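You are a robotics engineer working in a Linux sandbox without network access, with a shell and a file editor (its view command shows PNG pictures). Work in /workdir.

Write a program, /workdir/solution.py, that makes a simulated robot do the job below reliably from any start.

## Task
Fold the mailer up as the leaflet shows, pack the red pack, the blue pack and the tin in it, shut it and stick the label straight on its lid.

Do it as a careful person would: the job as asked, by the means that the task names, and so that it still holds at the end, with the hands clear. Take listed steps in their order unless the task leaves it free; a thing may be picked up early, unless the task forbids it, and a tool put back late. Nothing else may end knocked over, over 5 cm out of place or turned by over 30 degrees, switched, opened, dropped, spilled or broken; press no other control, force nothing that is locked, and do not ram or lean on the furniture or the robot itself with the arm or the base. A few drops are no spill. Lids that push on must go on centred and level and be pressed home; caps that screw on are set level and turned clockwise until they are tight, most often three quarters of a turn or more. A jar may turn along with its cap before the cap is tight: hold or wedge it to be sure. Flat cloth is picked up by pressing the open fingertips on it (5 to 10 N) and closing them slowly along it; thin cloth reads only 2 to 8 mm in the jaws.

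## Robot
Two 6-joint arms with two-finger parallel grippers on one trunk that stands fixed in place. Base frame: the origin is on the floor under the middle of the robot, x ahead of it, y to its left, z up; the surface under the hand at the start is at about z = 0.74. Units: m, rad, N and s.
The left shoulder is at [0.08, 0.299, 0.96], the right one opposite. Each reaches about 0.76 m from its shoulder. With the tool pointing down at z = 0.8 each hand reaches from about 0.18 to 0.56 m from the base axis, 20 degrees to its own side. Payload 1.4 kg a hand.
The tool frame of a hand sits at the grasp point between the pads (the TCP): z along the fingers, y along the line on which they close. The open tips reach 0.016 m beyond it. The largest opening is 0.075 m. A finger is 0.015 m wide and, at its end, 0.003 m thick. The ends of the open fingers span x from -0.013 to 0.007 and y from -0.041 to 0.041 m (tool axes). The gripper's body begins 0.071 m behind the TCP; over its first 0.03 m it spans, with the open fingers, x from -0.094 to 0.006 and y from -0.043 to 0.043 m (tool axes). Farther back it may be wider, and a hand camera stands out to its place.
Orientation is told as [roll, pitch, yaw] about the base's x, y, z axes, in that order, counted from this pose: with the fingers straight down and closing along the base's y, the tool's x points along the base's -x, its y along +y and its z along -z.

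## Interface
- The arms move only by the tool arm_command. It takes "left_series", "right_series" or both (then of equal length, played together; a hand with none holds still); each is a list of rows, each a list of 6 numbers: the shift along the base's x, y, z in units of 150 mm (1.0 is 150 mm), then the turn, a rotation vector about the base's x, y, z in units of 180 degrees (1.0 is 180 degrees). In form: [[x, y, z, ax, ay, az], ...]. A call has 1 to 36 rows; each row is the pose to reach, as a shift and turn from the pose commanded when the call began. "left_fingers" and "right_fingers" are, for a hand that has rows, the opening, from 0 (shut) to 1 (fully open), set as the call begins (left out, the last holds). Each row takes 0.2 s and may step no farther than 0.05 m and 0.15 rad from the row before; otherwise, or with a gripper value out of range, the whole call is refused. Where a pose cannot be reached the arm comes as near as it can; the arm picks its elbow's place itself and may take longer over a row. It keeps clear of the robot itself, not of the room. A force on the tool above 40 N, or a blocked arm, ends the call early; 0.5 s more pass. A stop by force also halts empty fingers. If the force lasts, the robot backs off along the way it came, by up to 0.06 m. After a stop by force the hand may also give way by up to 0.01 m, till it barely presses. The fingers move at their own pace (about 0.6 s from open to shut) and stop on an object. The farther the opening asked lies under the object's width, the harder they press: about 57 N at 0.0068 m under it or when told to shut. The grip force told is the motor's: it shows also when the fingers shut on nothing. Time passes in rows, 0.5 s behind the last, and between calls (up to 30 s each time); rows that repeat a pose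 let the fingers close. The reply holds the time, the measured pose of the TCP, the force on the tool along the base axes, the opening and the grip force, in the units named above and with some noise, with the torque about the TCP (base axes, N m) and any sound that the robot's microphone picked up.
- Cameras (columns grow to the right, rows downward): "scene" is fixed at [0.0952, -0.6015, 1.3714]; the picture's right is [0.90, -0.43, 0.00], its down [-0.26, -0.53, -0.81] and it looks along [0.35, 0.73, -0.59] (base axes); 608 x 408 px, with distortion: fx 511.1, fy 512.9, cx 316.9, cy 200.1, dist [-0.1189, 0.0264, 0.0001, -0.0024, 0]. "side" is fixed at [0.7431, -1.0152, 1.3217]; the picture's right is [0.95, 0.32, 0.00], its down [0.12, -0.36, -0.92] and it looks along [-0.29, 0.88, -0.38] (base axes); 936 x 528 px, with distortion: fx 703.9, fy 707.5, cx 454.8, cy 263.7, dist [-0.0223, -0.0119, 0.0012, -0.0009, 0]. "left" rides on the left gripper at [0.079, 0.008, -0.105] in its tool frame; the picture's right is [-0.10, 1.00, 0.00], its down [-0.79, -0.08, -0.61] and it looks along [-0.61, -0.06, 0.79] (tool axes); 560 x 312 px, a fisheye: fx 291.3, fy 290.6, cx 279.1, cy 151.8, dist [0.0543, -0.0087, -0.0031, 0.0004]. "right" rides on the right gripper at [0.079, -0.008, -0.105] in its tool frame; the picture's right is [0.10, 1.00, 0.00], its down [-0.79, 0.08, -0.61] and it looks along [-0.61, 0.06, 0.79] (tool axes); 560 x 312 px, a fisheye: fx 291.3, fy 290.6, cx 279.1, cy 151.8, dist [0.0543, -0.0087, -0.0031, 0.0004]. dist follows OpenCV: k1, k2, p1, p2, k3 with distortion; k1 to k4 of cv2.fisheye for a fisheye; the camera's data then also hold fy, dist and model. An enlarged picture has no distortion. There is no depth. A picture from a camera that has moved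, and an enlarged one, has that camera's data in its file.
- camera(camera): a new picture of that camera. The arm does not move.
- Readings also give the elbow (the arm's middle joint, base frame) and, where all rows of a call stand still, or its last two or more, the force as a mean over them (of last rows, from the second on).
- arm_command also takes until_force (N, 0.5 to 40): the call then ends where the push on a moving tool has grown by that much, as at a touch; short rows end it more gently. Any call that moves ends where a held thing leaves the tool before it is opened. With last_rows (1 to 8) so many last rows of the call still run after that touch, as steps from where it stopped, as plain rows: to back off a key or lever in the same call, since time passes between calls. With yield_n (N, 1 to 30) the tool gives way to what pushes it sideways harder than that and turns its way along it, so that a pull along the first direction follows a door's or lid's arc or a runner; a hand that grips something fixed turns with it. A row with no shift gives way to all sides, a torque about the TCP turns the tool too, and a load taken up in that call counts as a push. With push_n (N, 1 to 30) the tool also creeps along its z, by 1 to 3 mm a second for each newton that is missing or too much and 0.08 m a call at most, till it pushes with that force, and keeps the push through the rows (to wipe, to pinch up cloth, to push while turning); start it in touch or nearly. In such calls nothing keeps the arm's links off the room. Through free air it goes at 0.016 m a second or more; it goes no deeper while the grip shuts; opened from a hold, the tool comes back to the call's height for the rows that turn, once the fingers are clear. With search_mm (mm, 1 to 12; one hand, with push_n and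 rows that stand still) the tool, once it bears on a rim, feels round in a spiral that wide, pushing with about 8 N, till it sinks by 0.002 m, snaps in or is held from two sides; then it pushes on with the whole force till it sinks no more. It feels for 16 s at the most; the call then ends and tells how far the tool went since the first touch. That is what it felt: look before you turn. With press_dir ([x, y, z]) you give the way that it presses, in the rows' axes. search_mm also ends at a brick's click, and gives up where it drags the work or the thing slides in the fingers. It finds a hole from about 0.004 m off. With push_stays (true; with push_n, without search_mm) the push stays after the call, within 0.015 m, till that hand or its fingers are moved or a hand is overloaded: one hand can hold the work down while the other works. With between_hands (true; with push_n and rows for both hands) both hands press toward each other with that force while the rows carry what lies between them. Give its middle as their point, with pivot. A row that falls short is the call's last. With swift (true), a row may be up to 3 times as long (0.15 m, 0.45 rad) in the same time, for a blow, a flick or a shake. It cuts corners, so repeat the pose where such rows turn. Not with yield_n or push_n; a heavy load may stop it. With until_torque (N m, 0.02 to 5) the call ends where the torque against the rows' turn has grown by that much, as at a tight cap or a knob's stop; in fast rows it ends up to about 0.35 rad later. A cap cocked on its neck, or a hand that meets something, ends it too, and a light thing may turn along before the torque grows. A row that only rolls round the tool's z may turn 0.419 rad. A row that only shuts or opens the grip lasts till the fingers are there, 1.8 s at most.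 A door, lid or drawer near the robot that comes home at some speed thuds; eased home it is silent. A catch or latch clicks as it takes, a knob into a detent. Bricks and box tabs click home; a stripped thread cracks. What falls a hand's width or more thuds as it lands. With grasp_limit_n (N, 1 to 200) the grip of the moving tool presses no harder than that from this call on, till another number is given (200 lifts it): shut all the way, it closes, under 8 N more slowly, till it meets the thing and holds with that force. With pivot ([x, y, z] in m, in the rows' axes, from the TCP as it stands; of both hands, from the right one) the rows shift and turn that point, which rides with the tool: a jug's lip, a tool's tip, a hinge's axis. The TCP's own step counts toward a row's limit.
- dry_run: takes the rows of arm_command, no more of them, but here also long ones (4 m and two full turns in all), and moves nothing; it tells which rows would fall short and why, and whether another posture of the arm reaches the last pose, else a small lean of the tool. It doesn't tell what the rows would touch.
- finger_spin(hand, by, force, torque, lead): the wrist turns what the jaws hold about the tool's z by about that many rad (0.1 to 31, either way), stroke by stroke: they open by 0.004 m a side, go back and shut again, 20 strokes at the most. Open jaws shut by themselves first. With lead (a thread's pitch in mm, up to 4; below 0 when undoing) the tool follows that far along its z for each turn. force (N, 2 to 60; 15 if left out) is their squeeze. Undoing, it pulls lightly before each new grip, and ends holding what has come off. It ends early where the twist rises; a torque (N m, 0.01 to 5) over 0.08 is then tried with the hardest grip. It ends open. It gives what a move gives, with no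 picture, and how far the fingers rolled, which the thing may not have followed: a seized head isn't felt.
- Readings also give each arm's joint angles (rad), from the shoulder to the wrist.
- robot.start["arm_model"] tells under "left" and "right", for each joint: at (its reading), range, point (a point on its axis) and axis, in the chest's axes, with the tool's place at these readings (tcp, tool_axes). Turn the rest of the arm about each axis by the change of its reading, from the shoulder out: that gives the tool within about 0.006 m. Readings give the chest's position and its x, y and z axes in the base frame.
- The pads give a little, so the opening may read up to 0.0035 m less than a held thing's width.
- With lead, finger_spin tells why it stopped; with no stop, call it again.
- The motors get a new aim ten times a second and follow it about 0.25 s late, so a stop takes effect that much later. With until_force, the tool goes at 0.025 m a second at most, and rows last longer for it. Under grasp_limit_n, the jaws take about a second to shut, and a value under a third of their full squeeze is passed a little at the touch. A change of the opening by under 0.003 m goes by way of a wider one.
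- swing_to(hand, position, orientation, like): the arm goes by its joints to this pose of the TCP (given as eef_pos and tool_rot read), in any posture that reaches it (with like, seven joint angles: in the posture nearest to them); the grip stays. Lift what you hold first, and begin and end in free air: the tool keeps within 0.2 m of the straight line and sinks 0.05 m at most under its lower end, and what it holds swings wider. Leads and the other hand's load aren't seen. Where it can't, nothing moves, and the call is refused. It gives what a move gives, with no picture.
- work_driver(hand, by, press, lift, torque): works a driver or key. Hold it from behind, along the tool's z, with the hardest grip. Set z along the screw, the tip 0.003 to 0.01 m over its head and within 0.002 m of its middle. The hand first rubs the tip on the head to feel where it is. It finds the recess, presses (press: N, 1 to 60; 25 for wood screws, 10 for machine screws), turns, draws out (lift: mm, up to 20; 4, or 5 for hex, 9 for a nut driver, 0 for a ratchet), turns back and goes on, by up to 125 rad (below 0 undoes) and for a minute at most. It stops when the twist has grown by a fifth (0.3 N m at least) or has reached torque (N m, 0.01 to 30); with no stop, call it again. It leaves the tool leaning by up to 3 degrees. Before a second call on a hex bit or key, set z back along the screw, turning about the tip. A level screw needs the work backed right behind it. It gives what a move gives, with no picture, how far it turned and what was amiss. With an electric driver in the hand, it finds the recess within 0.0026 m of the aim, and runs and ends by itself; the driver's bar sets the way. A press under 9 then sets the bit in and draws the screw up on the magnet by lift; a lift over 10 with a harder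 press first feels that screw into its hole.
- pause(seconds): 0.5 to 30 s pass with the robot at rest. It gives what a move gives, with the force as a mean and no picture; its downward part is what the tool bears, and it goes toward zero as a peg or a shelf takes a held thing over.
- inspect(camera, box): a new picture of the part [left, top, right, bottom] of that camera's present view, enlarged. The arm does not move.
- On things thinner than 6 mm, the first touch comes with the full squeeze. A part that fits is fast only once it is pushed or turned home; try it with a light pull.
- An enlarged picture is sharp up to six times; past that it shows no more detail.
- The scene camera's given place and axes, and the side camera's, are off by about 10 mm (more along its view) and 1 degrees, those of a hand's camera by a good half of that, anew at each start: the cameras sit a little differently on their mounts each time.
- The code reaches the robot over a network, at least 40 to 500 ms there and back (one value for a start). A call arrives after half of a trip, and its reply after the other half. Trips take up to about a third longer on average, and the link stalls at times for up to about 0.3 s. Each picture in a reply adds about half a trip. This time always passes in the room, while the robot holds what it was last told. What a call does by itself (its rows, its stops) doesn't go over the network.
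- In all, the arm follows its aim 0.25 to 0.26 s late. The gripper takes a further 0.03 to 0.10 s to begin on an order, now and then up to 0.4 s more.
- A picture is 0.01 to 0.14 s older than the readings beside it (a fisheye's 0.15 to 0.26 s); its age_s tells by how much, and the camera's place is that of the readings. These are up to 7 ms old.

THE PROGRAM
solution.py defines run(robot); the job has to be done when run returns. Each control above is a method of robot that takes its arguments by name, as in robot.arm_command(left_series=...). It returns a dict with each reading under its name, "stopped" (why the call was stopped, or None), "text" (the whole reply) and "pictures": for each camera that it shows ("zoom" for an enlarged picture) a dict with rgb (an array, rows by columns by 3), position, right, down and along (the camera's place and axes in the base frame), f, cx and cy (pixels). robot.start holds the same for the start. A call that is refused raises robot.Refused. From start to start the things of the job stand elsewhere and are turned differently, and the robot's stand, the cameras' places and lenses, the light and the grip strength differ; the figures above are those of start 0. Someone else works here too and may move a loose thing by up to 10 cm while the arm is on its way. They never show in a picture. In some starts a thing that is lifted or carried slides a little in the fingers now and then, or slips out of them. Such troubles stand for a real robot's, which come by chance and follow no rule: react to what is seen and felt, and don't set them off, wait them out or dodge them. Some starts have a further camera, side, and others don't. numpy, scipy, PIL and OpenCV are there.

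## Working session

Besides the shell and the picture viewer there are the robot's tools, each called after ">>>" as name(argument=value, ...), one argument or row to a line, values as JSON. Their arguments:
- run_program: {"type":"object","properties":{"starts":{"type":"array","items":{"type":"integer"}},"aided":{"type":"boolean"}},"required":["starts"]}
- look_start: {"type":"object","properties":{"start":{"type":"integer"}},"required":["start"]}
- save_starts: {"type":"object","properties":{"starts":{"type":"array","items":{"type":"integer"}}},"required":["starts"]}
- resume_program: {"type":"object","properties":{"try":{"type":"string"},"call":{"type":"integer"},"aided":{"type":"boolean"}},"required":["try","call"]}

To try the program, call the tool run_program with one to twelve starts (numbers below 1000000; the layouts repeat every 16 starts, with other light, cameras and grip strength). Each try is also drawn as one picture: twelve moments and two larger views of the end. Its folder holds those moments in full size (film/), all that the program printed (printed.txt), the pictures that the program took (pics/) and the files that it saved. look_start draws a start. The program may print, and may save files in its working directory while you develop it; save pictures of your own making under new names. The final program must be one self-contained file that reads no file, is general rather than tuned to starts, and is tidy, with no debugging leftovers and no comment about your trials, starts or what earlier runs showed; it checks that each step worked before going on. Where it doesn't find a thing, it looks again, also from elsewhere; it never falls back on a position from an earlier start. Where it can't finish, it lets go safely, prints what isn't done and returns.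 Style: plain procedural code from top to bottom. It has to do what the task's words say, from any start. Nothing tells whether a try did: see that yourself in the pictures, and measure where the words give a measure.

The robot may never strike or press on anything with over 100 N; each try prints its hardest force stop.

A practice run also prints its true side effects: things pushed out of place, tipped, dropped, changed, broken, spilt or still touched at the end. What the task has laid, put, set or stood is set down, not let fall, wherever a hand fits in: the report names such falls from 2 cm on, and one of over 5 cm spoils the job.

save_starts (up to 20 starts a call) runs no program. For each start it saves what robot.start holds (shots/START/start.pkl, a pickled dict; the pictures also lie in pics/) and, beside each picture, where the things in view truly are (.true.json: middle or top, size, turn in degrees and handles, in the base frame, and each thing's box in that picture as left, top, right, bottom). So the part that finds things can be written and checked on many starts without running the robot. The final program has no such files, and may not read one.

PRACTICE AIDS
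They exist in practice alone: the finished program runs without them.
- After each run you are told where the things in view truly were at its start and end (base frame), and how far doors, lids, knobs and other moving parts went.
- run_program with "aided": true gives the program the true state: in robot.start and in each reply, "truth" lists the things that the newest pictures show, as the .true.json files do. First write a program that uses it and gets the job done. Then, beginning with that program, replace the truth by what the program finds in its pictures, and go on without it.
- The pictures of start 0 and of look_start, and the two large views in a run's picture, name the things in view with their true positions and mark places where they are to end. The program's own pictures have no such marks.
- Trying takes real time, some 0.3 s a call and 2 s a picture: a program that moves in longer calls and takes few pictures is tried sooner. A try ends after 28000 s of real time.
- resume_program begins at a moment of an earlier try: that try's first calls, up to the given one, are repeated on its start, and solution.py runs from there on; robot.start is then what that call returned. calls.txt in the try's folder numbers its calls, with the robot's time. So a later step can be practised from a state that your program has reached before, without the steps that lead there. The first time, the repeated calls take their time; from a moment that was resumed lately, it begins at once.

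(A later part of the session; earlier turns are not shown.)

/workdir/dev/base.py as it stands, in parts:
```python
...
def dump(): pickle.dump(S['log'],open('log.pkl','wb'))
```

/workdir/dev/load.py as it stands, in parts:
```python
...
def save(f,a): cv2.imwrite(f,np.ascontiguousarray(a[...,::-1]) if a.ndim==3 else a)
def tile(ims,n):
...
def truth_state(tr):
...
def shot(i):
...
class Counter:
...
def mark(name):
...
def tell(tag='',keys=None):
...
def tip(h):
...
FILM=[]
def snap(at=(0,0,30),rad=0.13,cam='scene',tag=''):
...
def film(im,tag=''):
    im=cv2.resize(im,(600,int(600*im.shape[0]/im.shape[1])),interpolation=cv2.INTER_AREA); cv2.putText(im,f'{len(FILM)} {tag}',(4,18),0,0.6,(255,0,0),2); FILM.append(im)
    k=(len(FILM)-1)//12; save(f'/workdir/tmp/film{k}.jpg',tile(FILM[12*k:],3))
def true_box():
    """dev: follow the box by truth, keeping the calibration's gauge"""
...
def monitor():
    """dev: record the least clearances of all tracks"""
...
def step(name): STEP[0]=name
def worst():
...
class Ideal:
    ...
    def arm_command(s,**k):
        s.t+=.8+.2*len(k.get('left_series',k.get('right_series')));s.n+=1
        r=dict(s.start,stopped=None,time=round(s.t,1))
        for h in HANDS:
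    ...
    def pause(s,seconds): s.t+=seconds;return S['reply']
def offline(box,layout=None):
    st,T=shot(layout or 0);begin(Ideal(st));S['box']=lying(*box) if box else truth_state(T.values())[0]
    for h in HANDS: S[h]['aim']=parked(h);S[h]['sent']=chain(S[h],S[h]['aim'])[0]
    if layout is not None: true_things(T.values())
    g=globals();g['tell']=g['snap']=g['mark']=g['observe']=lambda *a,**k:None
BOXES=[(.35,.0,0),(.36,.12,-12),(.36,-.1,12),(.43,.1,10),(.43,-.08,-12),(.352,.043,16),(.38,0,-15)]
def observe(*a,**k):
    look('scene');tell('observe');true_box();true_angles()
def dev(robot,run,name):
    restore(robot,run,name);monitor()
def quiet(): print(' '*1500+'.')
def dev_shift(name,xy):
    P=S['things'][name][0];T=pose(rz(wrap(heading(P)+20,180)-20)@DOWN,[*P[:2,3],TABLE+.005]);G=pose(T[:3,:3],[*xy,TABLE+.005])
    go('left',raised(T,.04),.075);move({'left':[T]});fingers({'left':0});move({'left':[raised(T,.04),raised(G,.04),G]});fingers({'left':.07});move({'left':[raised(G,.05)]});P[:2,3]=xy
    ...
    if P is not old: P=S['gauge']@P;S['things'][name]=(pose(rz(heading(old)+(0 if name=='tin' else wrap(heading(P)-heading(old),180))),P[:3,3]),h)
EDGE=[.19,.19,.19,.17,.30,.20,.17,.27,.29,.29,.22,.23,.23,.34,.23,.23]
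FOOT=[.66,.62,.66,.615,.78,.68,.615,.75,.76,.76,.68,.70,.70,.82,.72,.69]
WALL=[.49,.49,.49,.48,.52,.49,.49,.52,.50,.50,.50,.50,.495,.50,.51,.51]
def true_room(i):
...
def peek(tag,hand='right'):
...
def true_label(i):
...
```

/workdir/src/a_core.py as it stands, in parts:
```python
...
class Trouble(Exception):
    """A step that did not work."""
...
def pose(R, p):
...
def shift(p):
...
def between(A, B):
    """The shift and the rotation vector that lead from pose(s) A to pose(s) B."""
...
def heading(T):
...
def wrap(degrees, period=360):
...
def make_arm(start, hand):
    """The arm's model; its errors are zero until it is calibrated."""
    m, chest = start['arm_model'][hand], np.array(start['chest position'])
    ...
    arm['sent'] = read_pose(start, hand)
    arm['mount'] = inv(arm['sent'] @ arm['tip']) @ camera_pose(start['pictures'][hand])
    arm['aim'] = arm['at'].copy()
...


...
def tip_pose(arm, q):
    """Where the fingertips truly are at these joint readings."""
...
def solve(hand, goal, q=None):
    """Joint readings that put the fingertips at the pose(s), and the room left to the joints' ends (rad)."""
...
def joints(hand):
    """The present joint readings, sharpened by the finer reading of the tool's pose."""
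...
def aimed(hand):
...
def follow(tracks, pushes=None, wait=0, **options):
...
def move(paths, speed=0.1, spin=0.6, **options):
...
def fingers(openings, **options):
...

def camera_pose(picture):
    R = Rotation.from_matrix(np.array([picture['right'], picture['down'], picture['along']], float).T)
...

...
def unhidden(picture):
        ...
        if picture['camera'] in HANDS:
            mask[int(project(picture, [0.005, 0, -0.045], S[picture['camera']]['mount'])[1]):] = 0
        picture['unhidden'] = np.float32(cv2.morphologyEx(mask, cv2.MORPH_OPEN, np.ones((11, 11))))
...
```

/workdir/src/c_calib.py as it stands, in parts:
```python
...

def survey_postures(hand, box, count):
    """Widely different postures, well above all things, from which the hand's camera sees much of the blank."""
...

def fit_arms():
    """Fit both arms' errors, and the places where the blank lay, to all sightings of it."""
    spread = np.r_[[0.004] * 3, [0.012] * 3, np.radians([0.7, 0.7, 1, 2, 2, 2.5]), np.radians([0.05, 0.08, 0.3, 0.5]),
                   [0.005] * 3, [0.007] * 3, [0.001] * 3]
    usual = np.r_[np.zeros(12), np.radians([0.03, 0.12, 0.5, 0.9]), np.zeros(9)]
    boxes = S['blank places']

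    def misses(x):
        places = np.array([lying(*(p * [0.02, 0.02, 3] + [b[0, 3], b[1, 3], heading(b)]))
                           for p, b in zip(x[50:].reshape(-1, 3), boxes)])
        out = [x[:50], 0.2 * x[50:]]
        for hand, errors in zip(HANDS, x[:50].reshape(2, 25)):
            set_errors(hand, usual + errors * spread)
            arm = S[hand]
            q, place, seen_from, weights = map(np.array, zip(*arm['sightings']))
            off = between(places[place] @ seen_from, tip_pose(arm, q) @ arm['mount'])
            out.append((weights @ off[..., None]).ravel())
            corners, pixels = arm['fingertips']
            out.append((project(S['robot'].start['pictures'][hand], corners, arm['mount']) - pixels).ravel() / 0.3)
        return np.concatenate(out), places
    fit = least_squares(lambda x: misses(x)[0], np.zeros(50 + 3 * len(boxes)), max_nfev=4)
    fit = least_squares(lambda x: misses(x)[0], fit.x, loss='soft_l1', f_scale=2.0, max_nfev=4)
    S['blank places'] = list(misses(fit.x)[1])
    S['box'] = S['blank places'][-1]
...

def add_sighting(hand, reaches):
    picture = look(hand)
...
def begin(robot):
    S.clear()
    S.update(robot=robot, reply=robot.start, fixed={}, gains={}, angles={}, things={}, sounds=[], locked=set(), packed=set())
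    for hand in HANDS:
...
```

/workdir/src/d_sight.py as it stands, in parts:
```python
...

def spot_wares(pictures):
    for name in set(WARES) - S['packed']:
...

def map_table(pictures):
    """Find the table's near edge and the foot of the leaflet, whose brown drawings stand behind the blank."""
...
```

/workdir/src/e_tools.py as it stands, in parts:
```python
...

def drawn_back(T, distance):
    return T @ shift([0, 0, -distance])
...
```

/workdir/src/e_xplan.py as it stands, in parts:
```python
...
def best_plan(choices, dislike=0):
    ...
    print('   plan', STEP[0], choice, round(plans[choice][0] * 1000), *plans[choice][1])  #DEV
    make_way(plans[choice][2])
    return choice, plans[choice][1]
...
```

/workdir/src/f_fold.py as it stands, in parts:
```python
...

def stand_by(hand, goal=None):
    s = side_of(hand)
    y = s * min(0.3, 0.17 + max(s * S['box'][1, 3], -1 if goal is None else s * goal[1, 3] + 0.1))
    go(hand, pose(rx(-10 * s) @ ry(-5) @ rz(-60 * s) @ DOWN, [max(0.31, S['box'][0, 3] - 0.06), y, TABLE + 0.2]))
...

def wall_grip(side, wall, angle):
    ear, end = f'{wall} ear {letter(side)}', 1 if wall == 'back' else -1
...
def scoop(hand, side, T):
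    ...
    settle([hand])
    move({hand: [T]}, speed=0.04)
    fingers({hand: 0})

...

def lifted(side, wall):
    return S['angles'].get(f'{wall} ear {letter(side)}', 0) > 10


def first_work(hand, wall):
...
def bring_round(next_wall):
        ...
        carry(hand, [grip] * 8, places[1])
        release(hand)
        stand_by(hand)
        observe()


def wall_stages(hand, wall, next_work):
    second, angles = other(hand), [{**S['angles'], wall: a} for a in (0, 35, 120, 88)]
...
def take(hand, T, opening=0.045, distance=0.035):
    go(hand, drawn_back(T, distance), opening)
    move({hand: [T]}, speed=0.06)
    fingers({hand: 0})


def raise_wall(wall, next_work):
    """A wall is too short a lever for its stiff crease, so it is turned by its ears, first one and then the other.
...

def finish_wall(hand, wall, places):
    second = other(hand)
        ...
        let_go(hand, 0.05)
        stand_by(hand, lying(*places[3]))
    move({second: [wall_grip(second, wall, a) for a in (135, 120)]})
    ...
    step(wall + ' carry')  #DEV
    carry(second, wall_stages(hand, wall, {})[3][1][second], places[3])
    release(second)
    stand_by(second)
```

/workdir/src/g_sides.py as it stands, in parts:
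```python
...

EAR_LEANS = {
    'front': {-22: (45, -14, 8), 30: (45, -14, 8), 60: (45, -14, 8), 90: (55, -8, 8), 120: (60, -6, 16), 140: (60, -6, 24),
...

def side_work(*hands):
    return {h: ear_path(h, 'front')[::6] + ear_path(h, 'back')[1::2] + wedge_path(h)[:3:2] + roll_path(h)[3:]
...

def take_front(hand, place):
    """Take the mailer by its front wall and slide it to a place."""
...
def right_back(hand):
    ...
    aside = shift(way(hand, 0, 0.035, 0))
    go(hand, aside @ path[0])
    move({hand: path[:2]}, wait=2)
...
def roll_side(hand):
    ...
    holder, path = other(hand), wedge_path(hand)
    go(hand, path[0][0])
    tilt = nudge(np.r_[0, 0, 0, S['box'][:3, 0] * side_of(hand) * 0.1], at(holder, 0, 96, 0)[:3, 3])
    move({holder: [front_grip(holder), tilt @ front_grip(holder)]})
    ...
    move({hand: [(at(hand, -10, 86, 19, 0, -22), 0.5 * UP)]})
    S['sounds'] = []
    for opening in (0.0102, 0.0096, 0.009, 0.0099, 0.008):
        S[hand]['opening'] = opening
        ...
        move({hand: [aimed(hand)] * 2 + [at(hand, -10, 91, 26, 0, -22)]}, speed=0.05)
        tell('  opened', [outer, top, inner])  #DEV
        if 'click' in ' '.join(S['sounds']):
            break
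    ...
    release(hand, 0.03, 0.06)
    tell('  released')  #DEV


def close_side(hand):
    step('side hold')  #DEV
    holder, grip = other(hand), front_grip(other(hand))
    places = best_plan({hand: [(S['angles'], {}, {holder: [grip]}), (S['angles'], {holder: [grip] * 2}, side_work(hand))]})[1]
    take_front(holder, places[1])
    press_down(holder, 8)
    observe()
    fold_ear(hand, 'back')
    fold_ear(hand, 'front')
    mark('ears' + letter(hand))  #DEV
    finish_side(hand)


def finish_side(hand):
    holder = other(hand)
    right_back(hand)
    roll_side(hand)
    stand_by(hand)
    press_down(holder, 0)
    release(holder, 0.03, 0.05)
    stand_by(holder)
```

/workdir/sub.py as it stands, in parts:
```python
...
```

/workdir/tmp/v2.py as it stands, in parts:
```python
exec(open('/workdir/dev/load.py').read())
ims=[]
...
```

```bash
cd /workdir; python3 - <<'E'
from sub import *
sub('a_core',"[0.005, 0, -0.045]","[0.005, 0, -0.056]")
sub('a_core','''def camera_pose(picture):''','''def keep_still():
    S['reply'] = S['robot'].pause(seconds=0.5)


def camera_pose(picture):''')
redef('c_calib','swing','')
redef('c_calib','parked','''
def park(hand):
    go(hand, pose(rz(-20 * side_of(hand)) @ DOWN, [0.3, 0.37 * side_of(hand), 0.96]))
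''')
redef('c_calib','survey_postures','''
def survey_poses(hand, count):
    """Poses of widely different postures, well above all things, from which the hand's camera sees much of the blank."""
    s, rng = side_of(hand), np.random.default_rng(0)
    goals = np.array([pose(rz(-s * rng.uniform(-50, 130)) @ ry(rng.uniform(-40, 25)) @ rx(rng.uniform(-45, 45)) @ DOWN,
                           [rng.uniform(0.27, 0.5), s * rng.uniform(-0.08, 0.26), TABLE + rng.uniform(0.11, 0.15)])
                      for _ in range(500)])
    q, room = solve(hand, goals)
    picture, rim = S['robot'].start['pictures'][hand], app(S['box'], RIM[RIM_FREE])
    pixels = np.array([project(picture, rim, goal @ S[hand]['mount']) for goal in goals])
    free = (room > 0.12) & (q[:, 2] < 2.2) & (least_clearance(hand, q) > 0.02)
    best = np.argsort(-(in_view(picture, pixels, 15) & (pixels[..., 1] < 230)).mean(1) - free)[:90]
    postures, chosen = [S[hand]['aim']], []
    for _ in range(count):
        chosen.append(best[np.linalg.norm((q[best, None] - postures) * [2, 1, 1, 1, 1.5, 0.7], axis=2).min(1).argmax()])
        postures.append(q[chosen[-1]])
    return goals[sorted(chosen, key=lambda i: q[i, 5])]
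''')
redef('c_calib','fit_arms','''
def fit_arms():
    """Fit both arms' errors, and the blank's place, to all sightings of it."""
    spread = np.r_[[0.004] * 3, [0.012] * 3, np.radians([0.7, 0.7, 1, 2, 2, 2.5]), np.radians([0.05, 0.08, 0.3, 0.5]),
                   [0.005] * 3, [0.007] * 3, [0.001] * 3]
    usual = np.r_[np.zeros(12), np.radians([0.03, 0.12, 0.5, 0.9]), np.zeros(9)]
    spot = spot_of(S['box'])

    def misses(x):
        S['box'], out = lying(*(spot + x[50:] * [0.02, 0.02, 3])), [x[:50], 0.2 * x[50:]]
        for hand, errors in zip(HANDS, x[:50].reshape(2, 25)):
            set_errors(hand, usual + errors * spread)
            arm = S[hand]
            q, seen_from, weights = map(np.array, zip(*arm['sightings']))
            off = between(S['box'] @ seen_from, tip_pose(arm, q) @ arm['mount'])
            out.append((weights @ off[..., None]).ravel())
            corners, pixels = arm['fingertips']
            out.append((project(S['robot'].start['pictures'][hand], corners, arm['mount']) - pixels).ravel() / 0.3)
        return np.concatenate(out)
    fit = least_squares(misses, np.zeros(53), max_nfev=4)
    misses(least_squares(misses, fit.x, loss='soft_l1', f_scale=2.0, max_nfev=4).x)
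    print('   arms rms', np.sqrt(np.mean(fit.fun ** 2)).round(2))  #DEV
''')
redef('c_calib','add_sighting','''
def circle_blank(hand):
    """Take pictures of the blank from all sides with a hand's camera."""
    arm, pictures = S[hand], []
    arm['sightings'] = []
    park(other(hand))
    for T in survey_poses(hand, 8):
        go(hand, T, 0.075)
        keep_still()
        pictures.append(look(hand))
        C, weights, support = sight_blank(pictures[-1], S['box'], (36, 18, 8, 4, 2))
        print(support, end=' ')  #DEV
        if support > 70:
            arm['sightings'].append((joints(hand), inv(S['box']) @ C, weights))
    if len(arm['sightings']) < 5:
        raise Trouble(f'the {hand} camera saw too little of the flat mailer')
    arm['fingertips'] = fingertip_pixels(hand, pictures)
    return pictures
''')
redef('c_calib','calibrate','''
def survey():
    """Use the flat blank as a target to learn where the hands and cameras truly are, and map the table."""
    S.update(gains={}, things={'wall': WALL, 'unknown': (shift([0.6, 0, TABLE]), np.array([0.45, 0.6, FEEDER - TABLE]))})
    S['box'] = find_blank()
    pictures = circle_blank('left') + circle_blank('right')
    stand_by('right')
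    scene = look('scene')
    box, share = match_blank(scene)
    if share > 0.5 and np.linalg.norm(spot_of(inv(S['box']) @ box) / [0.015, 0.015, 8]) > 1:
        raise Trouble('the mailer was moved while it was measured')
    keep('survey', pictures + [scene])  #DEV
    learn(pictures, scene)


def learn(pictures, scene):
    fit_arms()
    for picture in pictures:
        hand = picture['camera']
        picture['pose'] = tip_pose(S[hand], picture['joints'][hand]) @ S[hand]['mount']
    scene['pose'] = S['fixed']['scene'] = sight_blank(scene, S['box'], (18, 8, 4, 2))[0]
    pictures, inside = pictures + [scene], app(S['box'], RIM - 0.012 * RIM_NORMAL)[None]
    for camera in ('scene', *HANDS):
        views = [plan_view(picture, inside) for picture in pictures if picture['camera'] == camera]
        S['gains'][camera] = CARD / np.median(np.concatenate([rgb[seen] for rgb, seen in views]), 0)
    del S['things']['unknown']
    spot_wares(pictures)
    label = spot_label(pictures)
    set_label(search('right', 'label', spot_label) if label is None else label)
    map_table(pictures, scene)
    for name in set(WARES) - set(S['things']):
        set_ware(name, search('left', name, lambda pictures: spot_ware(name, pictures)))
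''')
sub('a_core',"    arm['mount'] = inv(arm['sent']","    arm['mount'] = arm['told mount'] = inv(arm['sent']")
sub('c_calib',"packed=set())","packed=set(), holder=None)")
sub('d_shapes',"MAST = ","WALL = (shift([0.5, 0.985, 1]), np.array([1, 0.5, 1]))   # the arms keep out of the room beyond the table's left end\nMAST = ")
redef('d_sight','spot_wares','''
def set_ware(name, place):
    S['things'][name] = place, np.array(SIZES[name]) / 2


def spot_wares(pictures):
    for name in set(WARES) - S['packed']:
        place = spot_ware(name, pictures)
        if place is not None:
            set_ware(name, place)
''')
redef('d_sight','map_table','''
def map_table(pictures, scene):
    """Find the table's near edge and the foot of the leaflet, whose brown drawings stand behind the blank."""
    grid = level_grid((0.15, -0.35), (1.0, 0.4), 0.005, TABLE)
    x, y = grid[..., 0], grid[..., 1]
    free = np.min([panel_gaps((grid, 0), name, S['box']) for name in PANELS], 0) > 0.02
    for name in set(S['things']) - {'wall', 'leaflet'}:
        free &= np.linalg.norm(grid - S['things'][name][0][:3, 3], axis=-1) > (0.14 if name == 'feeder' else 0.06)
    bright = mosaic([scene], grid, lambda rgb: np.clip((rgb[..., 1] - 140) / 15, -1, 1)) * free * (y < 0.1) * (x < 0.45)
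    S['edge'] = x[np.cumsum(bright.sum(1)).argmin() + 1, 0]
    drawings = (mosaic(pictures, grid, lambda rgb: tint('mailer', rgb)) > 0.4) & free & (x > S['edge'] + 0.35) & (y > -0.15)
    foot = np.percentile(x[drawings], 5) - 0.02 if drawings.sum() > 60 else S['edge'] + 0.42
    S['things']['leaflet'] = shift([foot + 0.2, 0.1, 0.8]), np.array([0.2, 0.25, 0.15])


def search(hand, name, finder):
    """Look for a thing from several places."""
    s = side_of(hand)
    for x, y, yaw in ((0.36, 0.26, 0), (0.3, 0.2, 65), (0.46, 0.24, 20), (0.36, 0.22, -70)):
        go(hand, pose(rz(s * yaw) @ DOWN, [x, s * y, TABLE + 0.2]), 0.075)
        keep_still()
        place = finder([look(hand), look('scene')])
        if place is not None:
            return place
    raise Trouble(f'the {name} was not found')


def stand_by(hand, goal=None):
    """Take a hand to where it sees the mailer, but is out of the way of the other hand and of the scene camera."""
    s, middle = side_of(hand), app(S['box'] if goal is None else goal, [0.03, 0, 0])
    x = np.clip(middle[0] - 0.03 - 0.05 * s, 0.31, 0.45)
    y = s * np.clip(0.17 + max(s * S['box'][1, 3], -1 if goal is None else s * goal[1, 3] + 0.1), 0.08, 0.3)
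    T = pose(rz(np.degrees(np.arctan2(middle[1] - y, middle[0] - x))) @ ry(-10) @ DOWN, [x, y, TABLE + 0.2])
    if np.linalg.norm(between(aimed(hand), T) / ([0.035] * 3 + [0.25] * 3)) > 1:
        go(hand, T)


def observe(hands=HANDS):
    """See where the mailer and the loose wares are now, with the scene camera and those of the free hands."""
    hands = [hand for hand in hands if hand != S['holder']]
    for hand in hands:
        stand_by(hand)
    fingers({hand: 0.075 for hand in hands})
    pictures = [look(camera) for camera in hands + ['scene']]
    keep('observe', pictures)  #DEV
    spot_wares(pictures)
    fit_mailer(pictures)
    judge()  #DEV
    return pictures
''')
sub('e_tools','''def drawn_back(''','''def pinch(hand):
    """Shut the jaws on card."""
    fingers({hand: 0})
    print('   pinch', STEP[0], S['reply'][hand + '_width'] * 1000)  #DEV
    if S['reply'][hand + '_width'] < LEAST:
        raise Trouble(f'the {hand} hand missed the card')


def drawn_back(''')
E
cat > src/e_wares.py <<'E'
# ---------------------------------------------------------------- picking and placing

def grasp_on(name, lean, along=0):
    """A fingertip pose in a ware's frame."""
    return tipped(pose(DOWN, [along * (name != 'tin'), 0, 0.009 - SIZES[name][2] / 2]), lean)


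def best_grasp(name, styles):
    """Of the styles (lean, shift from the middle): the turn of the ware's frame, the grasp, and the room for it."""
    def path_of(option):
        return [raised(S['things'][name][0] @ option[0] @ option[1], z) for z in (0, 0.05)]
    turns = [pose(rz(yaw), [0, 0, 0]) for yaw in ((0, -30, 30, -60, 60, -90, 90) if name == 'tin' else (0, 180))]
    option = roomiest('left', [(spin, grasp_on(name, *style)) for style in styles for spin in turns], path_of, 0.07)
    return *option, spare_room('left', path_of(option), 0.07)


def locate(name):
    """See just where a ware lies, as the hand comes near it."""
    keep_still()
    picture, before = look('left'), heading(S['things'][name][0])
    keep('locate ' + name, [picture])  #DEV
    place = spot_ware(name, [picture])
    place = search('left', name, lambda pictures: spot_ware(name, pictures)) if place is None else fit_ware(name, picture, place)
    set_ware(name, pose(rz(before + wrap(heading(place) - before, 180)), place[:3, 3]))
    judge_thing(name)  #DEV


def holds(name):
    return abs(S['reply']['left_width'] - SIZES[name][1]) < 0.006


def pick(name, styles):
    """Pick a ware up with the left hand, and return the grasp."""
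    for _ in range(6):
        spin, grasp, _ = best_grasp(name, styles)
        go('left', drawn_back(S['things'][name][0] @ spin @ grasp, 0.05), 0.07)
        locate(name)
        T = S['things'][name][0] @ spin @ grasp
        change = between(aimed('left'), drawn_back(T, 0.05))
        if np.linalg.norm(change[:3]) > 0.025 or abs(change[5]) > 0.4:
            continue
        move({'left': [raised(T, 0.025), T]}, speed=0.07)
        settle(['left'], 0.002, 1)
        fingers({'left': 0}, grasp_limit_n=30)
        move({'left': [raised(T, 0.04)]})
        if holds(name):
            S['left']['load'] = np.c_[app(shift(TIP) @ inv(grasp), [[x, 0, 0.01] for x in (-0.022, 0.022)]), [0.025] * 2]
            S['picked'] = name, T, S['things'].pop(name)[0]
            return grasp
        fingers({'left': 0.07}, grasp_limit_n=200)
    raise Trouble(f'the {name} could not be picked up')


def set_down(name, T, place, gap):
    """Lower the held ware until it bears, and open the jaws by a gap."""
    if holds(name):
        move({'left': [(T, -UP)]}, speed=0.05)
    tell('  set down %.1f ' % (1000 * S['reply']['left_width']) + tip('left'), [])  #DEV
    held = holds(name)
    fingers({'left': SIZES[name][1] + gap}, grasp_limit_n=200)
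    S['left']['load'] = np.zeros((0, 4))
    set_ware(name, place if held else S['picked'][2])
    if not held:
        raise Trouble(f'the {name} slipped out of the fingers')


def put_aside(name, place):
    step('aside');print('   aside',name,place[:2,3])  #DEV
    grasp = pick(name, [(lean, 0) for lean in (25, 35, 10, 42, -5)])
    T = roomiest('left', ([place @ pose(rz(yaw), [0, 0, 0]) @ grasp] for yaw in (0, 180)))[0]
    go('left', raised(T, 0.035))
    set_down(name, T, place, 0.015)
    move({'left': [raised(T, 0.035)]})
E
cat > src/h_pack.py <<'E'
# ---------------------------------------------------------------- packing

BERTHS = {'red pack': (8, -53), 'blue pack': (8, 53), 'tin': (12, 0)}


def berth(name):
    """A ware's pose as it is set down; the packs tip inward, so that the outer finger clears the side wall."""
    u, v = BERTHS[name]
    return S['box'] @ pose(rx(10 * np.sign(v)), [u / 1000, v / 1000, HALF + 0.0035 * (v != 0) + SIZES[name][2] / 2])


def pack_work():
    return {'left': [berth(name) @ grasp_on(name, 42) for name in WARES]}


def is_inside(name, pictures):
    place = spot_ware(name, pictures, 0.15)
    return place is not None and (np.abs(app(inv(S['box']), place[:3, 3])[:2]) < [0.055, 0.087]).all()


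def pack(name):
    step('pack')  #DEV
    styles = [(35, -0.006), (42, -0.004)] + [(25, -0.016)] * (name != 'tin')
    if best_grasp(name, styles)[2] < -0.003:
        put_aside(name, free_place(name, []))
    T = berth(name) @ pick(name, styles)
    go('left', raised(T, 0.07))
    move({'left': [raised(T, 0.035)]})
    settle(['left'])
    set_down(name, T, berth(name), 0.005)
    del S['things'][name]
    S['packed'].add(name)
    move({'left': [T, shift(way('left', -0.015, -0.012 * np.sign(BERTHS[name][1]), 0.07)) @ T]})


def pack_all():
    if S['holder'] or not has_room(pack_work()):
        bring('right', pack_work())
        leave_front()
        observe()
    for name in set(WARES) & set(S['things']):
        if (np.abs(app(inv(S['box']), S['things'][name][0][:3, 3])[:2]) < [0.055, 0.087]).all():
            del S['things'][name]
            S['packed'].add(name)
    park('right')
    for name in BERTHS:
        if name not in S['packed']:
            pack(name)
    pictures = observe()
    judge_packed()  #DEV
    for name in WARES:
        if not is_inside(name, pictures):
            S['packed'].remove(name)
            set_ware(name, search('left', name, lambda pictures: spot_ware(name, pictures, 0.15)))
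    if len(S['packed']) < len(WARES):
        raise Trouble('not all wares are seen in the mailer')
E
python3 - <<'E'
from sub import *
redef('e_xplan','make_way','''
def has_room(work, least=0.0):
    here = spot_of(S['box'])
    return stage_room((S['angles'], {}, work), here[None], here)[0][0] > least


def free_place(name, sweeps):
    """A place for a ware toward the far left corner, clear of all things and of what will be swept."""
    def merit(place):
        hand = app(place, [[-0.02, 0, 0], [0.02, 0, 0]]), 0.045
        gaps = [block_gap(hand, block) - 0.02 * (n == 'wall') for n, block in S['things'].items() if n != name]
        gaps.append(0.54 - np.hypot(*(place[:2, 3] - S['left']['point'][0, :2])))
        return min(0.015, *gaps, *(block_gap(balls, (place, half)).min() for balls in sweeps)) + place[:2, 3] @ [0.01, 0.02]
    sweeps, half = sweeps + [outline_at(spot_of(S['box']), S['angles'])], S['things'][name][1]
    return max((shift([x, y, TABLE + half[2]]) for x in np.arange(S['edge'] + 0.07, 0.66, 0.02)
                for y in np.arange(0.14, 0.46, 0.02)), key=merit)


def make_way(sweeps):
    """Move the wares that lie where the mailer or the arms will pass."""
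    for name in sorted(set(WARES) & set(S['things']), key=lambda name: -S['things'][name][0][0, 3]):
        if S['holder'] != 'left' and min(block_gap(balls, S['things'][name]).min() for balls in sweeps) < 0.008:
            put_aside(name, free_place(name, sweeps))
''')
redef('f_fold','stand_by','')
sub('f_fold',"""    move({hand: [T]}, speed=0.04)
    fingers({hand: 0})""","""    move({hand: [T]}, speed=0.04)
    pinch(hand)""")
sub('f_fold',"""    move({hand: [T]}, speed=0.06)
    fingers({hand: 0})""","""    move({hand: [T]}, speed=0.06)
    pinch(hand)""")
sub('f_fold',"""        release(hand)
        stand_by(hand)
        observe()""","""        release(hand)
        S['angles'][f'{wall} ear {letter(side)}'] = 25
        observe()""")
redef('f_fold','lifted','''
def lifted(side, wall):
    return max(S['angles'].get(wall, 0), S['angles'].get(f'{wall} ear {letter(side)}', 0)) > 14
''')
redef('f_fold','wall_grip','''
def wall_grip(side, wall, angle, bend=0):
    ear, end = f'{wall} ear {letter(side)}', 1 if wall == 'back' else -1
    angles = {wall: angle, ear: bend + np.interp(angle, [110, 150, 168], [0, -14, -26])}
    return raised(gripping(side, ear, angles, (end * 89, 123), 90 - end * 27, end), np.interp(angle, [100, 130], [0.012, 0]))
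''')
redef('f_fold','wall_stages','''
def wall_stages(hand, wall):
    second, angles = other(hand), [{**S['angles'], wall: a} for a in (0, 35, 120, 88)]
    rides = [[raised(ear_grip(hand, wall, a), z) for a, z in ((25, 0), (45, 0), (62, 0.012))],
             [wall_grip(second, wall, a) for a in (82, 101, 120)], [wall_grip(second, wall, a) for a in (112, 102, 92)]]
    taking, pressing = wall_grip(second, wall, 62), {hand: [back_press(hand)]} if wall == 'back' else {}
    after = first_work('left', 'front') if wall == 'back' else {'left': [front_grip('left')]}
    return [(angles[0], {}, first_work(hand, wall)),
            (angles[1], {hand: rides[0]}, {hand: [drawn_back(rides[0][-1], 0.035)], second: [taking, drawn_back(taking, 0.035)]}),
            (angles[2], {second: rides[1]}, {second: [wall_grip(second, wall, a) for a in (135, 152)], **pressing}),
            (angles[3], {second: rides[2]}, {**after, second: [drawn_back(rides[2][-1], 0.035), *after.get(second, [])]})]
''')
redef('f_fold','raise_wall','''
def start_wall(hand, wall, place):
    """Turn a wall two thirds of the way up by one of its ears, and keep hold of it."""
    ear, angle = f'{wall} ear {letter(hand)}', S['angles'].get(wall, 0)
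    grip = ear_grip(hand, wall, 0) if angle < 14 else ear_grip(hand, wall, angle, np.clip(S['angles'].get(ear, 0) + 15, 20, 45))
    lift_ear(hand, hand, wall, [grip])
    step(wall + ' first')  #DEV
    scoop(hand, hand, grip)
    let_go(other(hand), 0.05)
    stand_by(other(hand))
    S['angles'][wall] = 30
    carry(hand, wall_stages(hand, wall)[1][1][hand], place, 1.5)
    S['angles'].update({wall: 62, ear: 45})
    tell('  turned ' + tip(hand), [wall])  #DEV


def raise_wall(wall):
    """A wall is too short a lever for its stiff crease, so it is turned by its ears, first one and then the other.

    It is then pressed nearly flat on the floor, from where it springs back to upright."""
    begun = int(S['angles'].get(wall, 0) > 48)
    if S['angles'].get(wall, 0) > 74:
        return
    if not begun:
        bring_round(wall)
    step(wall + ' plan')  #DEV
    hand, places = best_plan({h: wall_stages(h, wall)[begun:] for h in HANDS})
    second = other(hand)
    if not begun:
        start_wall(hand, wall, places[1])
    step(wall + ' second')  #DEV
    take(second, wall_grip(second, wall, S['angles'][wall], S['angles'].setdefault(f'{wall} ear {letter(second)}', 0)))
    if not begun:
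        release(hand)
    stand_by(hand, lying(*places[-2]))
    step(wall + ' over')  #DEV
    carry(second, wall_stages(hand, wall)[2][1][second], places[-2], 2)
    finish_wall(hand, wall, places[-1])
    observe()
    if S['angles'][wall] < 74:
        raise Trouble(f'the {wall} wall sprang back')
''')
sub('f_fold',"def finish_wall(hand, wall, places):","def finish_wall(hand, wall, place):")
sub('f_fold',"stand_by(hand, lying(*places[3]))","stand_by(hand, lying(*place))")
sub('f_fold',"""wall_stages(hand, wall, {})[3][1][second], places[3])
    release(second)
    stand_by(second)""","""wall_stages(hand, wall)[3][1][second], place)
    release(second)
    stand_by(second)""")
redef('g_sides','take_front','''
def take_front(hand):
    step('take')  #DEV
    T = front_grip(hand, S['angles']['front'])
    go(hand, raised(T, 0.045), 0.04)
    move({hand: [T]}, speed=0.07)
    settle([hand], 0.002, 1)
    pinch(hand)
    S['holder'], S['angles']['front'] = hand, 90


def leave_front():
    hand, S['holder'] = S['holder'], None
    if hand:
        press_down(hand, 0)
        release(hand, 0.03, 0.05)


def bring(hand, work, helped=True):
    """Hold the mailer by its front wall, and slide it to where there is room for some work."""
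    if S['holder'] == other(hand):
        leave_front()
        observe()
    if helped and not S['holder'] and not has_room({hand: [front_grip(hand)]}, -0.004):
        bring(other(hand), {hand: [front_grip(hand)]}, False)
        leave_front()
        observe()
    grip = front_grip(hand)
    place = best_plan({hand: [(S['angles'], {}, {hand: [grip]}), (S['angles'], {hand: [grip] * 2}, work)]})[1][1]
    if side_of(hand) * (S['box'][1, 3] - place[1]) > 0.02 or aimed(other(hand))[2, 3] < TABLE + 0.15:
        stand_by(other(hand), lying(*place), 0)
    if not S['holder']:
        take_front(hand)
    carry(hand, [grip] * 4, place)
''')
sub('d_sight',"def stand_by(hand, goal=None):","def stand_by(hand, goal=None, berth=0.1):")
sub('d_sight',"s * goal[1, 3] + 0.1)","s * goal[1, 3] + berth)")
s=open('src/d_sight.py').read().replace('berth','margin');open('src/d_sight.py','w').write(s)
sub('g_sides',"    go(hand, path[0][0])\n    tilt","    go(hand, path[0][0], 0)\n    S['sounds'] = []\n    S['angles'].update({outer: 50, top: 45, inner: 45})\n    tilt")
sub('g_sides',"    S['sounds'] = []\n    for opening in (0.0102, 0.0096, 0.009, 0.0099, 0.008):","    for opening in (0.0088, 0.008, 0.0096, 0.007, 0.0085, 0.005):")
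sub('g_sides',"        tell('  opened', [outer, top, inner])  #DEV\n","")
sub('g_sides',"    tell('  released')  #DEV\n","")
sub('g_sides',"go(hand, aside @ path[0])","go(hand, aside @ path[0], 0)")
redef('g_sides','close_side','''
def close_side(hand):
    """Fold the ears in on one side, and roll the side wall over them until its tabs click into the floor."""
    step('side hold')  #DEV
    holder, (front_ear, back_ear, outer, top, inner) = other(hand), (f'{name} {letter(hand)}' for name in SIDE)
    if S['angles'].get(outer, 0) < 78:
        work = side_work(hand) + [front_grip(hand)] * (hand == 'right')
        bring(holder, {hand: work})
        press_down(holder, 8)
        observe()
        fold_ear(hand, 'back')
        fold_ear(hand, 'front')
        right_back(hand)
        observe()
        if min(S['angles'][front_ear], S['angles'][back_ear]) < 60:
            raise Trouble(f'an ear on the {hand} sprang back')
        mark('ears' + letter(hand))  #DEV
        roll_side(hand)
        observe()
    if S['angles'][outer] < 78:
        raise Trouble(f'the {hand} wall did not lock')
    for name in ('front', front_ear, back_ear, outer, top, inner):
        S['angles'][name] = 90
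        S['locked'].add(name)
''')
redef('g_sides','finish_side','')
redef('g_sides','side_work','''
def side_work(hand):
    return ear_path(hand, 'front')[::6] + ear_path(hand, 'back')[1::2] + wedge_path(hand)[:3:2] + roll_path(hand)[3:]
''')
sub('g_sides',"EAR_LEANS = {","SIDE = ('front ear', 'back ear', 'outer', 'top', 'inner')\nEAR_LEANS = {")
E
cat > src/i_shut.py <<'E'
# ---------------------------------------------------------------- shutting the lid

def wing_path(hand, start=0):
    """One finger of the open hand folds a wing over, so that the other comes to lie behind the lid."""
    wing, marks = 'wing ' + letter(hand), [start - 18, start + 25, 115, 138]
    path = [against(hand, wing, {wing: a, 'back': np.interp(a, marks, [min(S['angles']['back'], 91), 92.5, 92, 91]),
                                 'lid': np.interp(a, marks, [0, 7, 2, -2])}, (166, 123),
                    (np.interp(a, [0, 100], [70, 90]), np.interp(a, [0, 138], [-5, 0]), 42),
                    np.interp(a, marks, [0, 3.8 if start < 20 else 1.5, 2.2, 2.5]))
            for a in np.linspace(marks[0], marks[-1], 8)]
    return [(T @ shift([0, -0.03 * side_of(hand), 0]), force) for T, force in path]


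def squeeze_wing(hand):
    """Fold a wing and squeeze it flat on the lid, from where it springs back to square."""
    step('wing')  #DEV
    wing = 'wing ' + letter(hand)
    path = wing_path(hand, min(S['angles'].setdefault(wing, 0), 75))
    go(hand, shift(way(hand, 0, 0.035, 0)) @ path[0][0], 0.058)
    move({hand: path}, speed=0.07, spin=0.8)
    S[hand]['opening'] = 0.0115
    move({hand: [at(hand, 52, 59, 108, 90, 0, 42)]}, speed=0.02, wait=16)
    tell('  wing %.1f ' % (S['reply'][hand + '_width'] * 1000) + tip(hand), ['back', 'lid', wing])  #DEV
    S[hand]['opening'] = 0.075
    move({hand: [aimed(hand), at(hand, 32, 62, 108, 90, 0, 42), at(hand, 32, 115, 125, 90, 0, 42)]})
    S['angles'][wing] = 92


def fold_wing(hand):
    step('wing hold')  #DEV
    wing = 'wing ' + letter(hand)
    work = {'left': [front_grip('left')]} if hand == 'left' else lid_work()
    work[hand] += wing_path(hand)[::3] + [at(hand, 32, 62, 108, 90, 0, 42)]
    bring(other(hand), work)
    press_down(other(hand), 12)
    observe()
    for least in (88, 85, 80):
        if S['angles'].get(wing, 0) < least:
            squeeze_wing(hand)
            observe()
    if S['angles'][wing] < 75:
        raise Trouble(f'the {hand} wing sprang back')


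def tuck_grip(angle, lid=4):
    return gripping('right', 'tuck', {'tuck': angle, 'lid': lid}, (252, 48), 62, -1)


def astride(lid, depth, push=0, drag=0, behind=0):
    """The left hand's jaws astride the corner between the lid and the tuck flap; the deeper, the sharper they bend it."""
    M = carried('lid', {'back': 91, 'lid': lid}, 'floor') @ inv(carried('lid', {'back': 90, 'lid': 17}, 'floor'))
    return M @ at('left', 18 + behind, -8, 165 - depth, -90, 0, 28), M[:3, :3] @ way('left', -drag, 0, -push)


def on_lid(lid, back, force=0):
    """The rear finger of the open left hand on the lid."""
    T, force = against('left', 'lid', {'back': 91, 'lid': lid}, (202, -8), (-90, back, 28), force)
    return T @ shift([0, -S['left']['opening'] / 2 * np.sign(T[:3, 1] @ S['box'][:3, 0]), 0]), force


def on_side_wall():
    return touching(at('right', 5, 93, 59.5, -20, -12, 38), -UP)


def lid_work():
    grip = roomiest('right', label_grips(), peel_path)
    return {'left': [astride(4, -15), astride(72, 22)],
            'right': [drawn_back(tuck_grip(0), 0.035), tuck_grip(78), drawn_back(tuck_grip(78), 0.05), on_side_wall(),
                      *laying_path(grip)[::3]]}


def steer(hand, path):
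    """Go through a path step by step, adding whatever force it takes to keep the fingertips on it."""
    extra = np.zeros(3)
    for T, force in path:
        move({hand: [(T, force + extra)]}, speed=0.06)
        extra = np.clip(extra - lag(hand) * [120, 120, 240], -3, 3)
        tell('  steer ' + tip(hand), ['back', 'lid', 'tuck'])  #DEV


def tuck_in():
    """The left hand takes the bent corner over from the right one, and leads the flap down inside the front wall."""
    step('tuck')  #DEV
    go('left', astride(4, -15)[0], 0.044)
    settle(['left'])
    move({'left': [astride(4, 1, 3.5, -1)]}, speed=0.04)
    release('right', 0.016, 0.05)
    tell('  handed ' + tip('left'))  #DEV
    pin = on_side_wall()
    go('right', raised(pin, 0.008), 0)
    settle(['right'])
    move({'right': [raised(pin, -0.001), (pin, -13 * UP)]}, speed=0.03)
    tell('  pin ' + tip('right'))  #DEV
    steer('left', [astride(4, 11, 4.8, -1.2, 2), astride(4, 19, 3.8, -1, 5)])
    S['left']['opening'] = 0.03
    steer('left', [astride(8, 22, 3, 1.5), astride(20, 22, 3, 3)])
    steer('left', [astride(lid, 22, 2.8, 2.5) for lid in (35, 50, 62, 72)])
    S['left']['opening'] = 0.034
    move({'left': [on_lid(73, -5, 1.5)]}, speed=0.05)
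    S['left']['opening'] = 0.046
    move({'left': [on_lid(90, -5, 3), on_lid(90, -5, 6)]}, speed=0.04, wait=15)
    tell('  pressed ' + tip('left'))  #DEV
    S['angles'].update(back=90, lid=90, tuck=100)
    let_go('right', 0.04)
    let_go('left', 0.04)


def is_shut():
    return S['angles']['back'] + S['angles'].get('lid', 0) > 173


def shut_lid():
    if is_shut():
        return
    step('crease')  #DEV
    take('right', tuck_grip(S['angles'].get('tuck', 0), S['angles'].get('lid', 0)))
    S['angles'].update(lid=4, tuck=76)
    move({'right': [tuck_grip(40), (tuck_grip(78), -UP)]}, spin=0.8)
    leave_front()
    observe(['left'])
    mark('creased')  #DEV
    tuck_in()
    observe()
    if not is_shut():
        raise Trouble('the lid sprang open')
E
cat > src/j_label.py <<'E'
# ---------------------------------------------------------------- the label
# Its frame: origin in its middle, x from the end that overhangs the feeder toward the other.

def label_grips():
    """Jaws on the label's free end, which they bend upward, with the wrist to the right of it by a slant."""
    for bend, slant, camera in ((45, 30, -1), (45, 15, -1), (52, 45, -1), (45, 0, -1), (60, 60, -1), (45, -15, 1), (45, -30, 1)):
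        R = ry(bend) @ rz(180 + slant)
        wrist, beside = R[:, 0], camera * R[:, 1]
        yield pose(np.c_[beside, np.cross(beside, wrist), -wrist], [-0.026, -0.0002 * slant, 0.007])


def label_place():
    return S['box'] @ shift([0.002, -0.015, 0.0595])


def peel_path(grip):
    return [S['label'] @ shift([x, 0, z]) @ grip for x, z in ((-0.02, 0), (0, 0), (0.003, 0.02), (0.012, 0.045), (0.015, 0.09))]


def laying_path(grip):
    """The label's far end touches the lid first, and the rest is swung down about it."""
    return [label_place() @ shift([0.07 - 0.074 * np.cos(a), 0, 0.074 * np.sin(a) - 0.007]) @ grip
            for a in np.radians([55, 40, 25, 12])]


def locate_label():
    """See just where the label lies on its feeder, from close above it."""
    views = [[pose(rz(yaw) @ ry(lean) @ DOWN, S['label'][:3, 3] + rz(yaw)[:, 0] * ahead + 0.075 * UP)]
             for lean, ahead in ((0, 0), (-12, -0.035), (-25, -0.09)) for yaw in (0, 45, 90)]
    go('right', roomiest('right', views, opening=0.075)[0], 0.075)
    keep_still()
    pictures = [look('right')]
    keep('label', pictures)  #DEV
    place, contrast = fit_label(pictures, S['label'])
    print('   label contrast', contrast)  #DEV
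    if contrast < 45:
        set_label(search('right', 'label', spot_label))
        raise Trouble('the label is not where it was')
    set_label(place)
    judge_thing('label')  #DEV


def take_label():
    step('label')  #DEV
    locate_label()
    grip = roomiest('right', label_grips(), lambda grip: peel_path(grip) + laying_path(grip))
    path = peel_path(grip)
    go('right', path[0], 0.04)
    settle(['right'])
    move({'right': path[1:2]}, speed=0.03)
    settle(['right'], rounds=1)
    fingers({'right': 0})
    move({'right': path[2:]}, speed=0.03)
    go('right', raised(laying_path(grip)[0], 0.035))
    if spot_label([look('scene')]) is not None:
        raise Trouble('the label stayed on the feeder')
    return grip


def stick_label():
    grip = take_label()
    step('stick')  #DEV
    path = laying_path(grip)
    move({'right': [raised(path[0], 0.015)]})
    settle(['right'])
    peek('over')  #DEV
    move({'right': path}, speed=0.04)
    leans = product((-90, -60, -30, -120), (0, 12, 24), (40, 50))
    T = roomiest('left', ([touching(at('left', 30, -5, 59.5, *lean), -UP)] for lean in leans))[0]
    go('left', raised(T, 0.015), 0)
    move({'left': [(T, -4 * UP)]}, speed=0.04)
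    fingers({'right': 0.012})
    move({'right': [shift(way('left', -0.035, 0, 0.01)) @ aimed('right')]}, speed=0.03)
    stand_by('right')
    let_go('left')


def press_label():
    """Press the label down along both of its long sides, and see that it lies straight."""
    step('press')  #DEV
    place, contrast = fit_label(observe(), label_place(), 0.03)
    print('   on lid', spot_of(inv(label_place()) @ place) * [1000, 1000, 1], contrast)  #DEV
    if contrast < 35:
        raise Trouble('the label is not seen on the lid')
    spots = [touching(place @ pose(ry(-12) @ DOWN, [x, 0, 0]), -UP) for x in np.linspace(0.036, -0.038, 6)]
    go('left', raised(spots[0], 0.01), 0.036)
    move({'left': [step for T in spots for step in (raised(T, 0.009), (T, -5 * UP), (T, -5 * UP), raised(T, 0.009))]})
    let_go('left', 0.04)
    stand_by('left')
    peek('end')  #DEV
    if abs(heading(inv(label_place()) @ place)) > 8:
        print('The label is askew.')
E
cat > src/k_main.py <<'E'
# ---------------------------------------------------------------- the job

def back_off():
    """Ease off, put back or let go of what is held, and take the hands clear."""
    S['holder'] = None
    for hand in sorted(HANDS, key=lambda hand: -S[hand]['push'][2]):
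        arm = S[hand]
        arm.update(aim=joints(hand), push=np.zeros(3), plan=[])
        try:
            if len(arm['load']):
                go(hand, raised(S['picked'][1], 0.035))
                set_down(*S['picked'], 0.015)
            if aimed(hand)[2, 3] < TABLE + 0.19 or arm['opening'] == 0:
                release(hand, max(arm['opening'], 0.025), 0.04)
            stand_by(hand)
        except (Trouble, S['robot'].Refused):
            clear, room = solve(hand, raised(aimed(hand), 0.05), arm['aim'])
            if room > -0.5:
                follow({hand: joint_track([arm['aim'], clear], 0.05)})


def persist(action, arguments):
    """Do a step, each of which ends with a check; where it fails, look again and go on from what is seen."""
    for attempt in range(4):
        try:
            if attempt:
                back_off()
            if attempt and action is not survey:
                observe()
            action(*arguments)
            mark('_'.join([action.__name__, *arguments]))  #DEV
            return True
        except (Trouble, S['robot'].Refused) as trouble:
            print('Trouble:', trouble)
            troubled()  #DEV
    return False


STEPS = [('look the table over', survey), ('raise the back wall', raise_wall, 'back'), ('raise the front wall', raise_wall, 'front'),
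         ('lock the right side', close_side, 'right'), ('lock the left side', close_side, 'left'), ('pack the wares', pack_all),
         ('fold the left wing', fold_wing, 'left'), ('fold the right wing', fold_wing, 'right'), ('shut the lid', shut_lid),
         ('stick the label on', stick_label), ('press the label down', press_label)]


def work_through(steps):
    for index, (_, action, *arguments) in enumerate(steps):
        if not persist(action, arguments):
            persist(back_off, [])
            print('Not done:', ', '.join(entry[0] for entry in steps[index:]))
            return
    print('The mailer is folded, packed, shut and labelled.')


def run(robot):
    begin(robot)
    work_through(STEPS)
E
python3 - <<'E'
from sub import *
f='dev/load.py'
redef(f,'observe','');redef(f,'locate','');redef(f,'dev_shift','')
redef(f,'offline','''
def offline(box,layout=None):
    st,T=shot(layout or 0);begin(Ideal(st));S['box']=lying(*box) if box else truth_state(T.values())[0]
    g=globals()
    for n in 'tell snap mark look locate peek troubled judge_packed spot_label keep judge_thing'.split(): g[n]=lambda *a,**k:None
    def obs(hands=HANDS):
        hands=[h for h in hands if h!=S['holder']]
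        for h in hands: stand_by(h)
        fingers({h:.075 for h in hands});S['robot'].t+=2
    g.update(observe=obs,holds=lambda n:True,is_inside=lambda n,p:True,pinch=lambda h:fingers({h:0}),fit_label=lambda p,place,*a:(place,99))
    if layout is not None: true_room(layout);true_label(layout)
    park('left');stand_by('right')
''')
sub(f,"r=dict(s.start,stopped=None,","r=dict(s.start,stopped=None,heard='click',")
sub(f,".17,.27,.29,.29,.22",".17,.27,.29,.335,.22");sub(f,".75,.76,.76,.68",".75,.76,.81,.68")
E
cat >> dev/load.py <<'E'
LEAST=-1;KEPT=[0];SHADOW=True
def keep(tag,pictures):
    KEPT[0]+=1;P=[{k:v for k,v in p.items() if k not in('smooth','unhidden')} for p in pictures]
    pickle.dump((tag,STEP[0],P,{k:v for k,v in S.items() if k!='robot'},S['robot'].truth,S['robot'].start if tag=='survey' else None),open('kept_%03d.pkl'%S['robot'].n,'wb'))
def judge():
    M,a=truth_state(S['robot'].truth);A=S['angles'];names=[n for n in A if n not in S['locked']]
    if M is None: print('OBS',STEP[0],spot_of(S['box'])*[1000,1000,1],'%.2f'%S['share'],{n:round(A[n]) for n in names});return
    d=spot_of(inv(S.get('gauge',np.eye(4))@M)@S['box'])*[1000,1000,1]
    print('OBS',S['robot'].n,STEP[0],'err',d.round(1),'%.2f'%S['share'],' '.join(f"{n.replace(' ear ','E').replace(' ','')}={A[n]:.0f}/{a.get(n,np.nan):.0f}" for n in names),flush=True)
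    if SHADOW and np.linalg.norm(d/[6,6,3])>1: print('   SUBSTITUTED');true_box()
def judge_thing(name):
    for t in S['robot'].truth or []:
        if t['name']==name: print('   seen',name,wrap(spot_of(inv(S.get('gauge',np.eye(4))@pose(rz((t['yaw']+90*(name=='label'))*(name!='tin')),t['centre']))@(S['label'] if name=='label' else S['things'][name][0]))*[1000,1000,1],180).round(1))
def judge_packed():
    print('   packed',[(t['name'],(app(inv(S['box'])@S.get('gauge',np.eye(4)),t['centre'])*1000).round(),round(wrap(t['yaw']-heading(S['box']),180)),t.get('tilt')) for t in S['robot'].truth or [] if t['name'] in WARES])
def troubled():
    print('   at',STEP[0],'call',S['robot'].n,tip('left'),tip('right'));tell('   ');snap(rad=.2,tag=STEP[0])
    TROUBLES.append(STEP[0])
    if len(TROUBLES)>globals().get('MAXT',3): worst();quiet();quiet();raise SystemExit
TROUBLES=[]
def full(robot):
    begin(Counter(robot));monitor();step('survey')
    try:
        if persist(survey,[]):
            M=truth_state(robot.start.get('truth'))[0]
            if M is not None: S['gauge']=S['box']@inv(M);print('gauge',spot_of(inv(M)@S['box'])*[1000,1000,1]);S['robot'].truth=robot.start['truth'];[judge_thing(n) for n in(*WARES,'label')]
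            print('edge',S['edge'],'foot',S['things']['leaflet'][0][0,3]-.2);mark('survey');work_through(STEPS[1:globals().get('UPTO',99)])
    except SystemExit: return
    worst();quiet();quiet()
E
python3 - <<'E'
from sub import *
sub('dev/load.py',"save(f'/workdir/tmp/film{k}.jpg',tile(FILM[12*k:],3))","save(f'/workdir/tmp/film{k}.jpg',tile(FILM[12*k:],3));save(f'myfilm{k}.jpg',tile(FILM[12*k:],3))")
E
cat > tmp/f2.py <<'E'
exec(open('/workdir/dev/load.py').read())
monitor()
for i in map(int,sys.argv[1:]):
    print('LAYOUT',i);offline(None,i);t=time.time()
    try:
        for _,f,*a in STEPS[1:]: f(*a)
    except Trouble as e: print('TROUBLE',STEP,e)
    worst();print('  sim',round(S['robot'].t),'cpu',round(time.time()-t))
E
./all16 tmp/f2.py 0 12
```

```text
LAYOUT 0
 plan round (left, left, back, (90, 1)) 20 [.35 -0.01 -11.4 ] [.35 -0.03 -6. ]
 plan back plan left 8 [.35 -0.03 -6. ] [.32 -0. -12. ] [0.35 .12 6. ] [.4 .12 -6. ]
 aside red pack [0.44 .4 ]
 plan front plan left 19 [.4 .12 -6. ] [.4 .1 12. ] [.4 .1 12. ] [.4 .1 12. ]
 plan side hold left 19 [.4 .1 12. ] [0.4 .12 . ]
 plan side hold right 19 [0.4 .12 . ] [0.4 .07 . ]
 plan side roll right 20 [0.4 .07 . ] [0.4 .07 . ]
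 plan wing hold right 20 [0.4 .07 . ] [0.4 .07 . ]
 roomiest wing hold right 1
 plan wing hold left 10 [0.4 .07 . ] [.42 -0. 12. ]
TROUBLE [wing] the right hand cannot reach [.56 -0.12 .86]
 tight: 
 sim 544 cpu 49
LAYOUT 12
 plan back plan left 13 [.35 .04 16.07] [0.31 .07 . ] [0.33 .1 6. ] [.38 -0.03 -18. ]
 plan front plan left 15 [.38 -0.03 -18. ] [0.38 .02 6. ] [.36 .05 -12. ] [.36 .02 -6. ]
 plan side hold left 14 [.36 .02 -6. ] [0.38 .12 . ]
 aside blue pack [0.56 .4 ]
 plan side hold right 19 [0.38 .12 . ] [0.38 .07 . ]
 plan side roll right 20 [0.38 .07 . ] [0.38 .07 . ]
 plan wing hold right 20 [0.38 .07 . ] [0.38 .07 . ]
 roomiest wing hold right 1
 plan wing hold left 10 [0.38 .07 . ] [.41 -0.03 12. ]
 go right 3 -3
 label contrast 99
 roomiest label right 1
 on lid [. . -0.] 99
 tight: back first l/blue pack=4 crease r/room=0 tuck l/pedestal=2 tuck r/feeder=7 label r/room=1 label r/feeder=-4 press l/partner=-13
 sim 671 cpu 39
```

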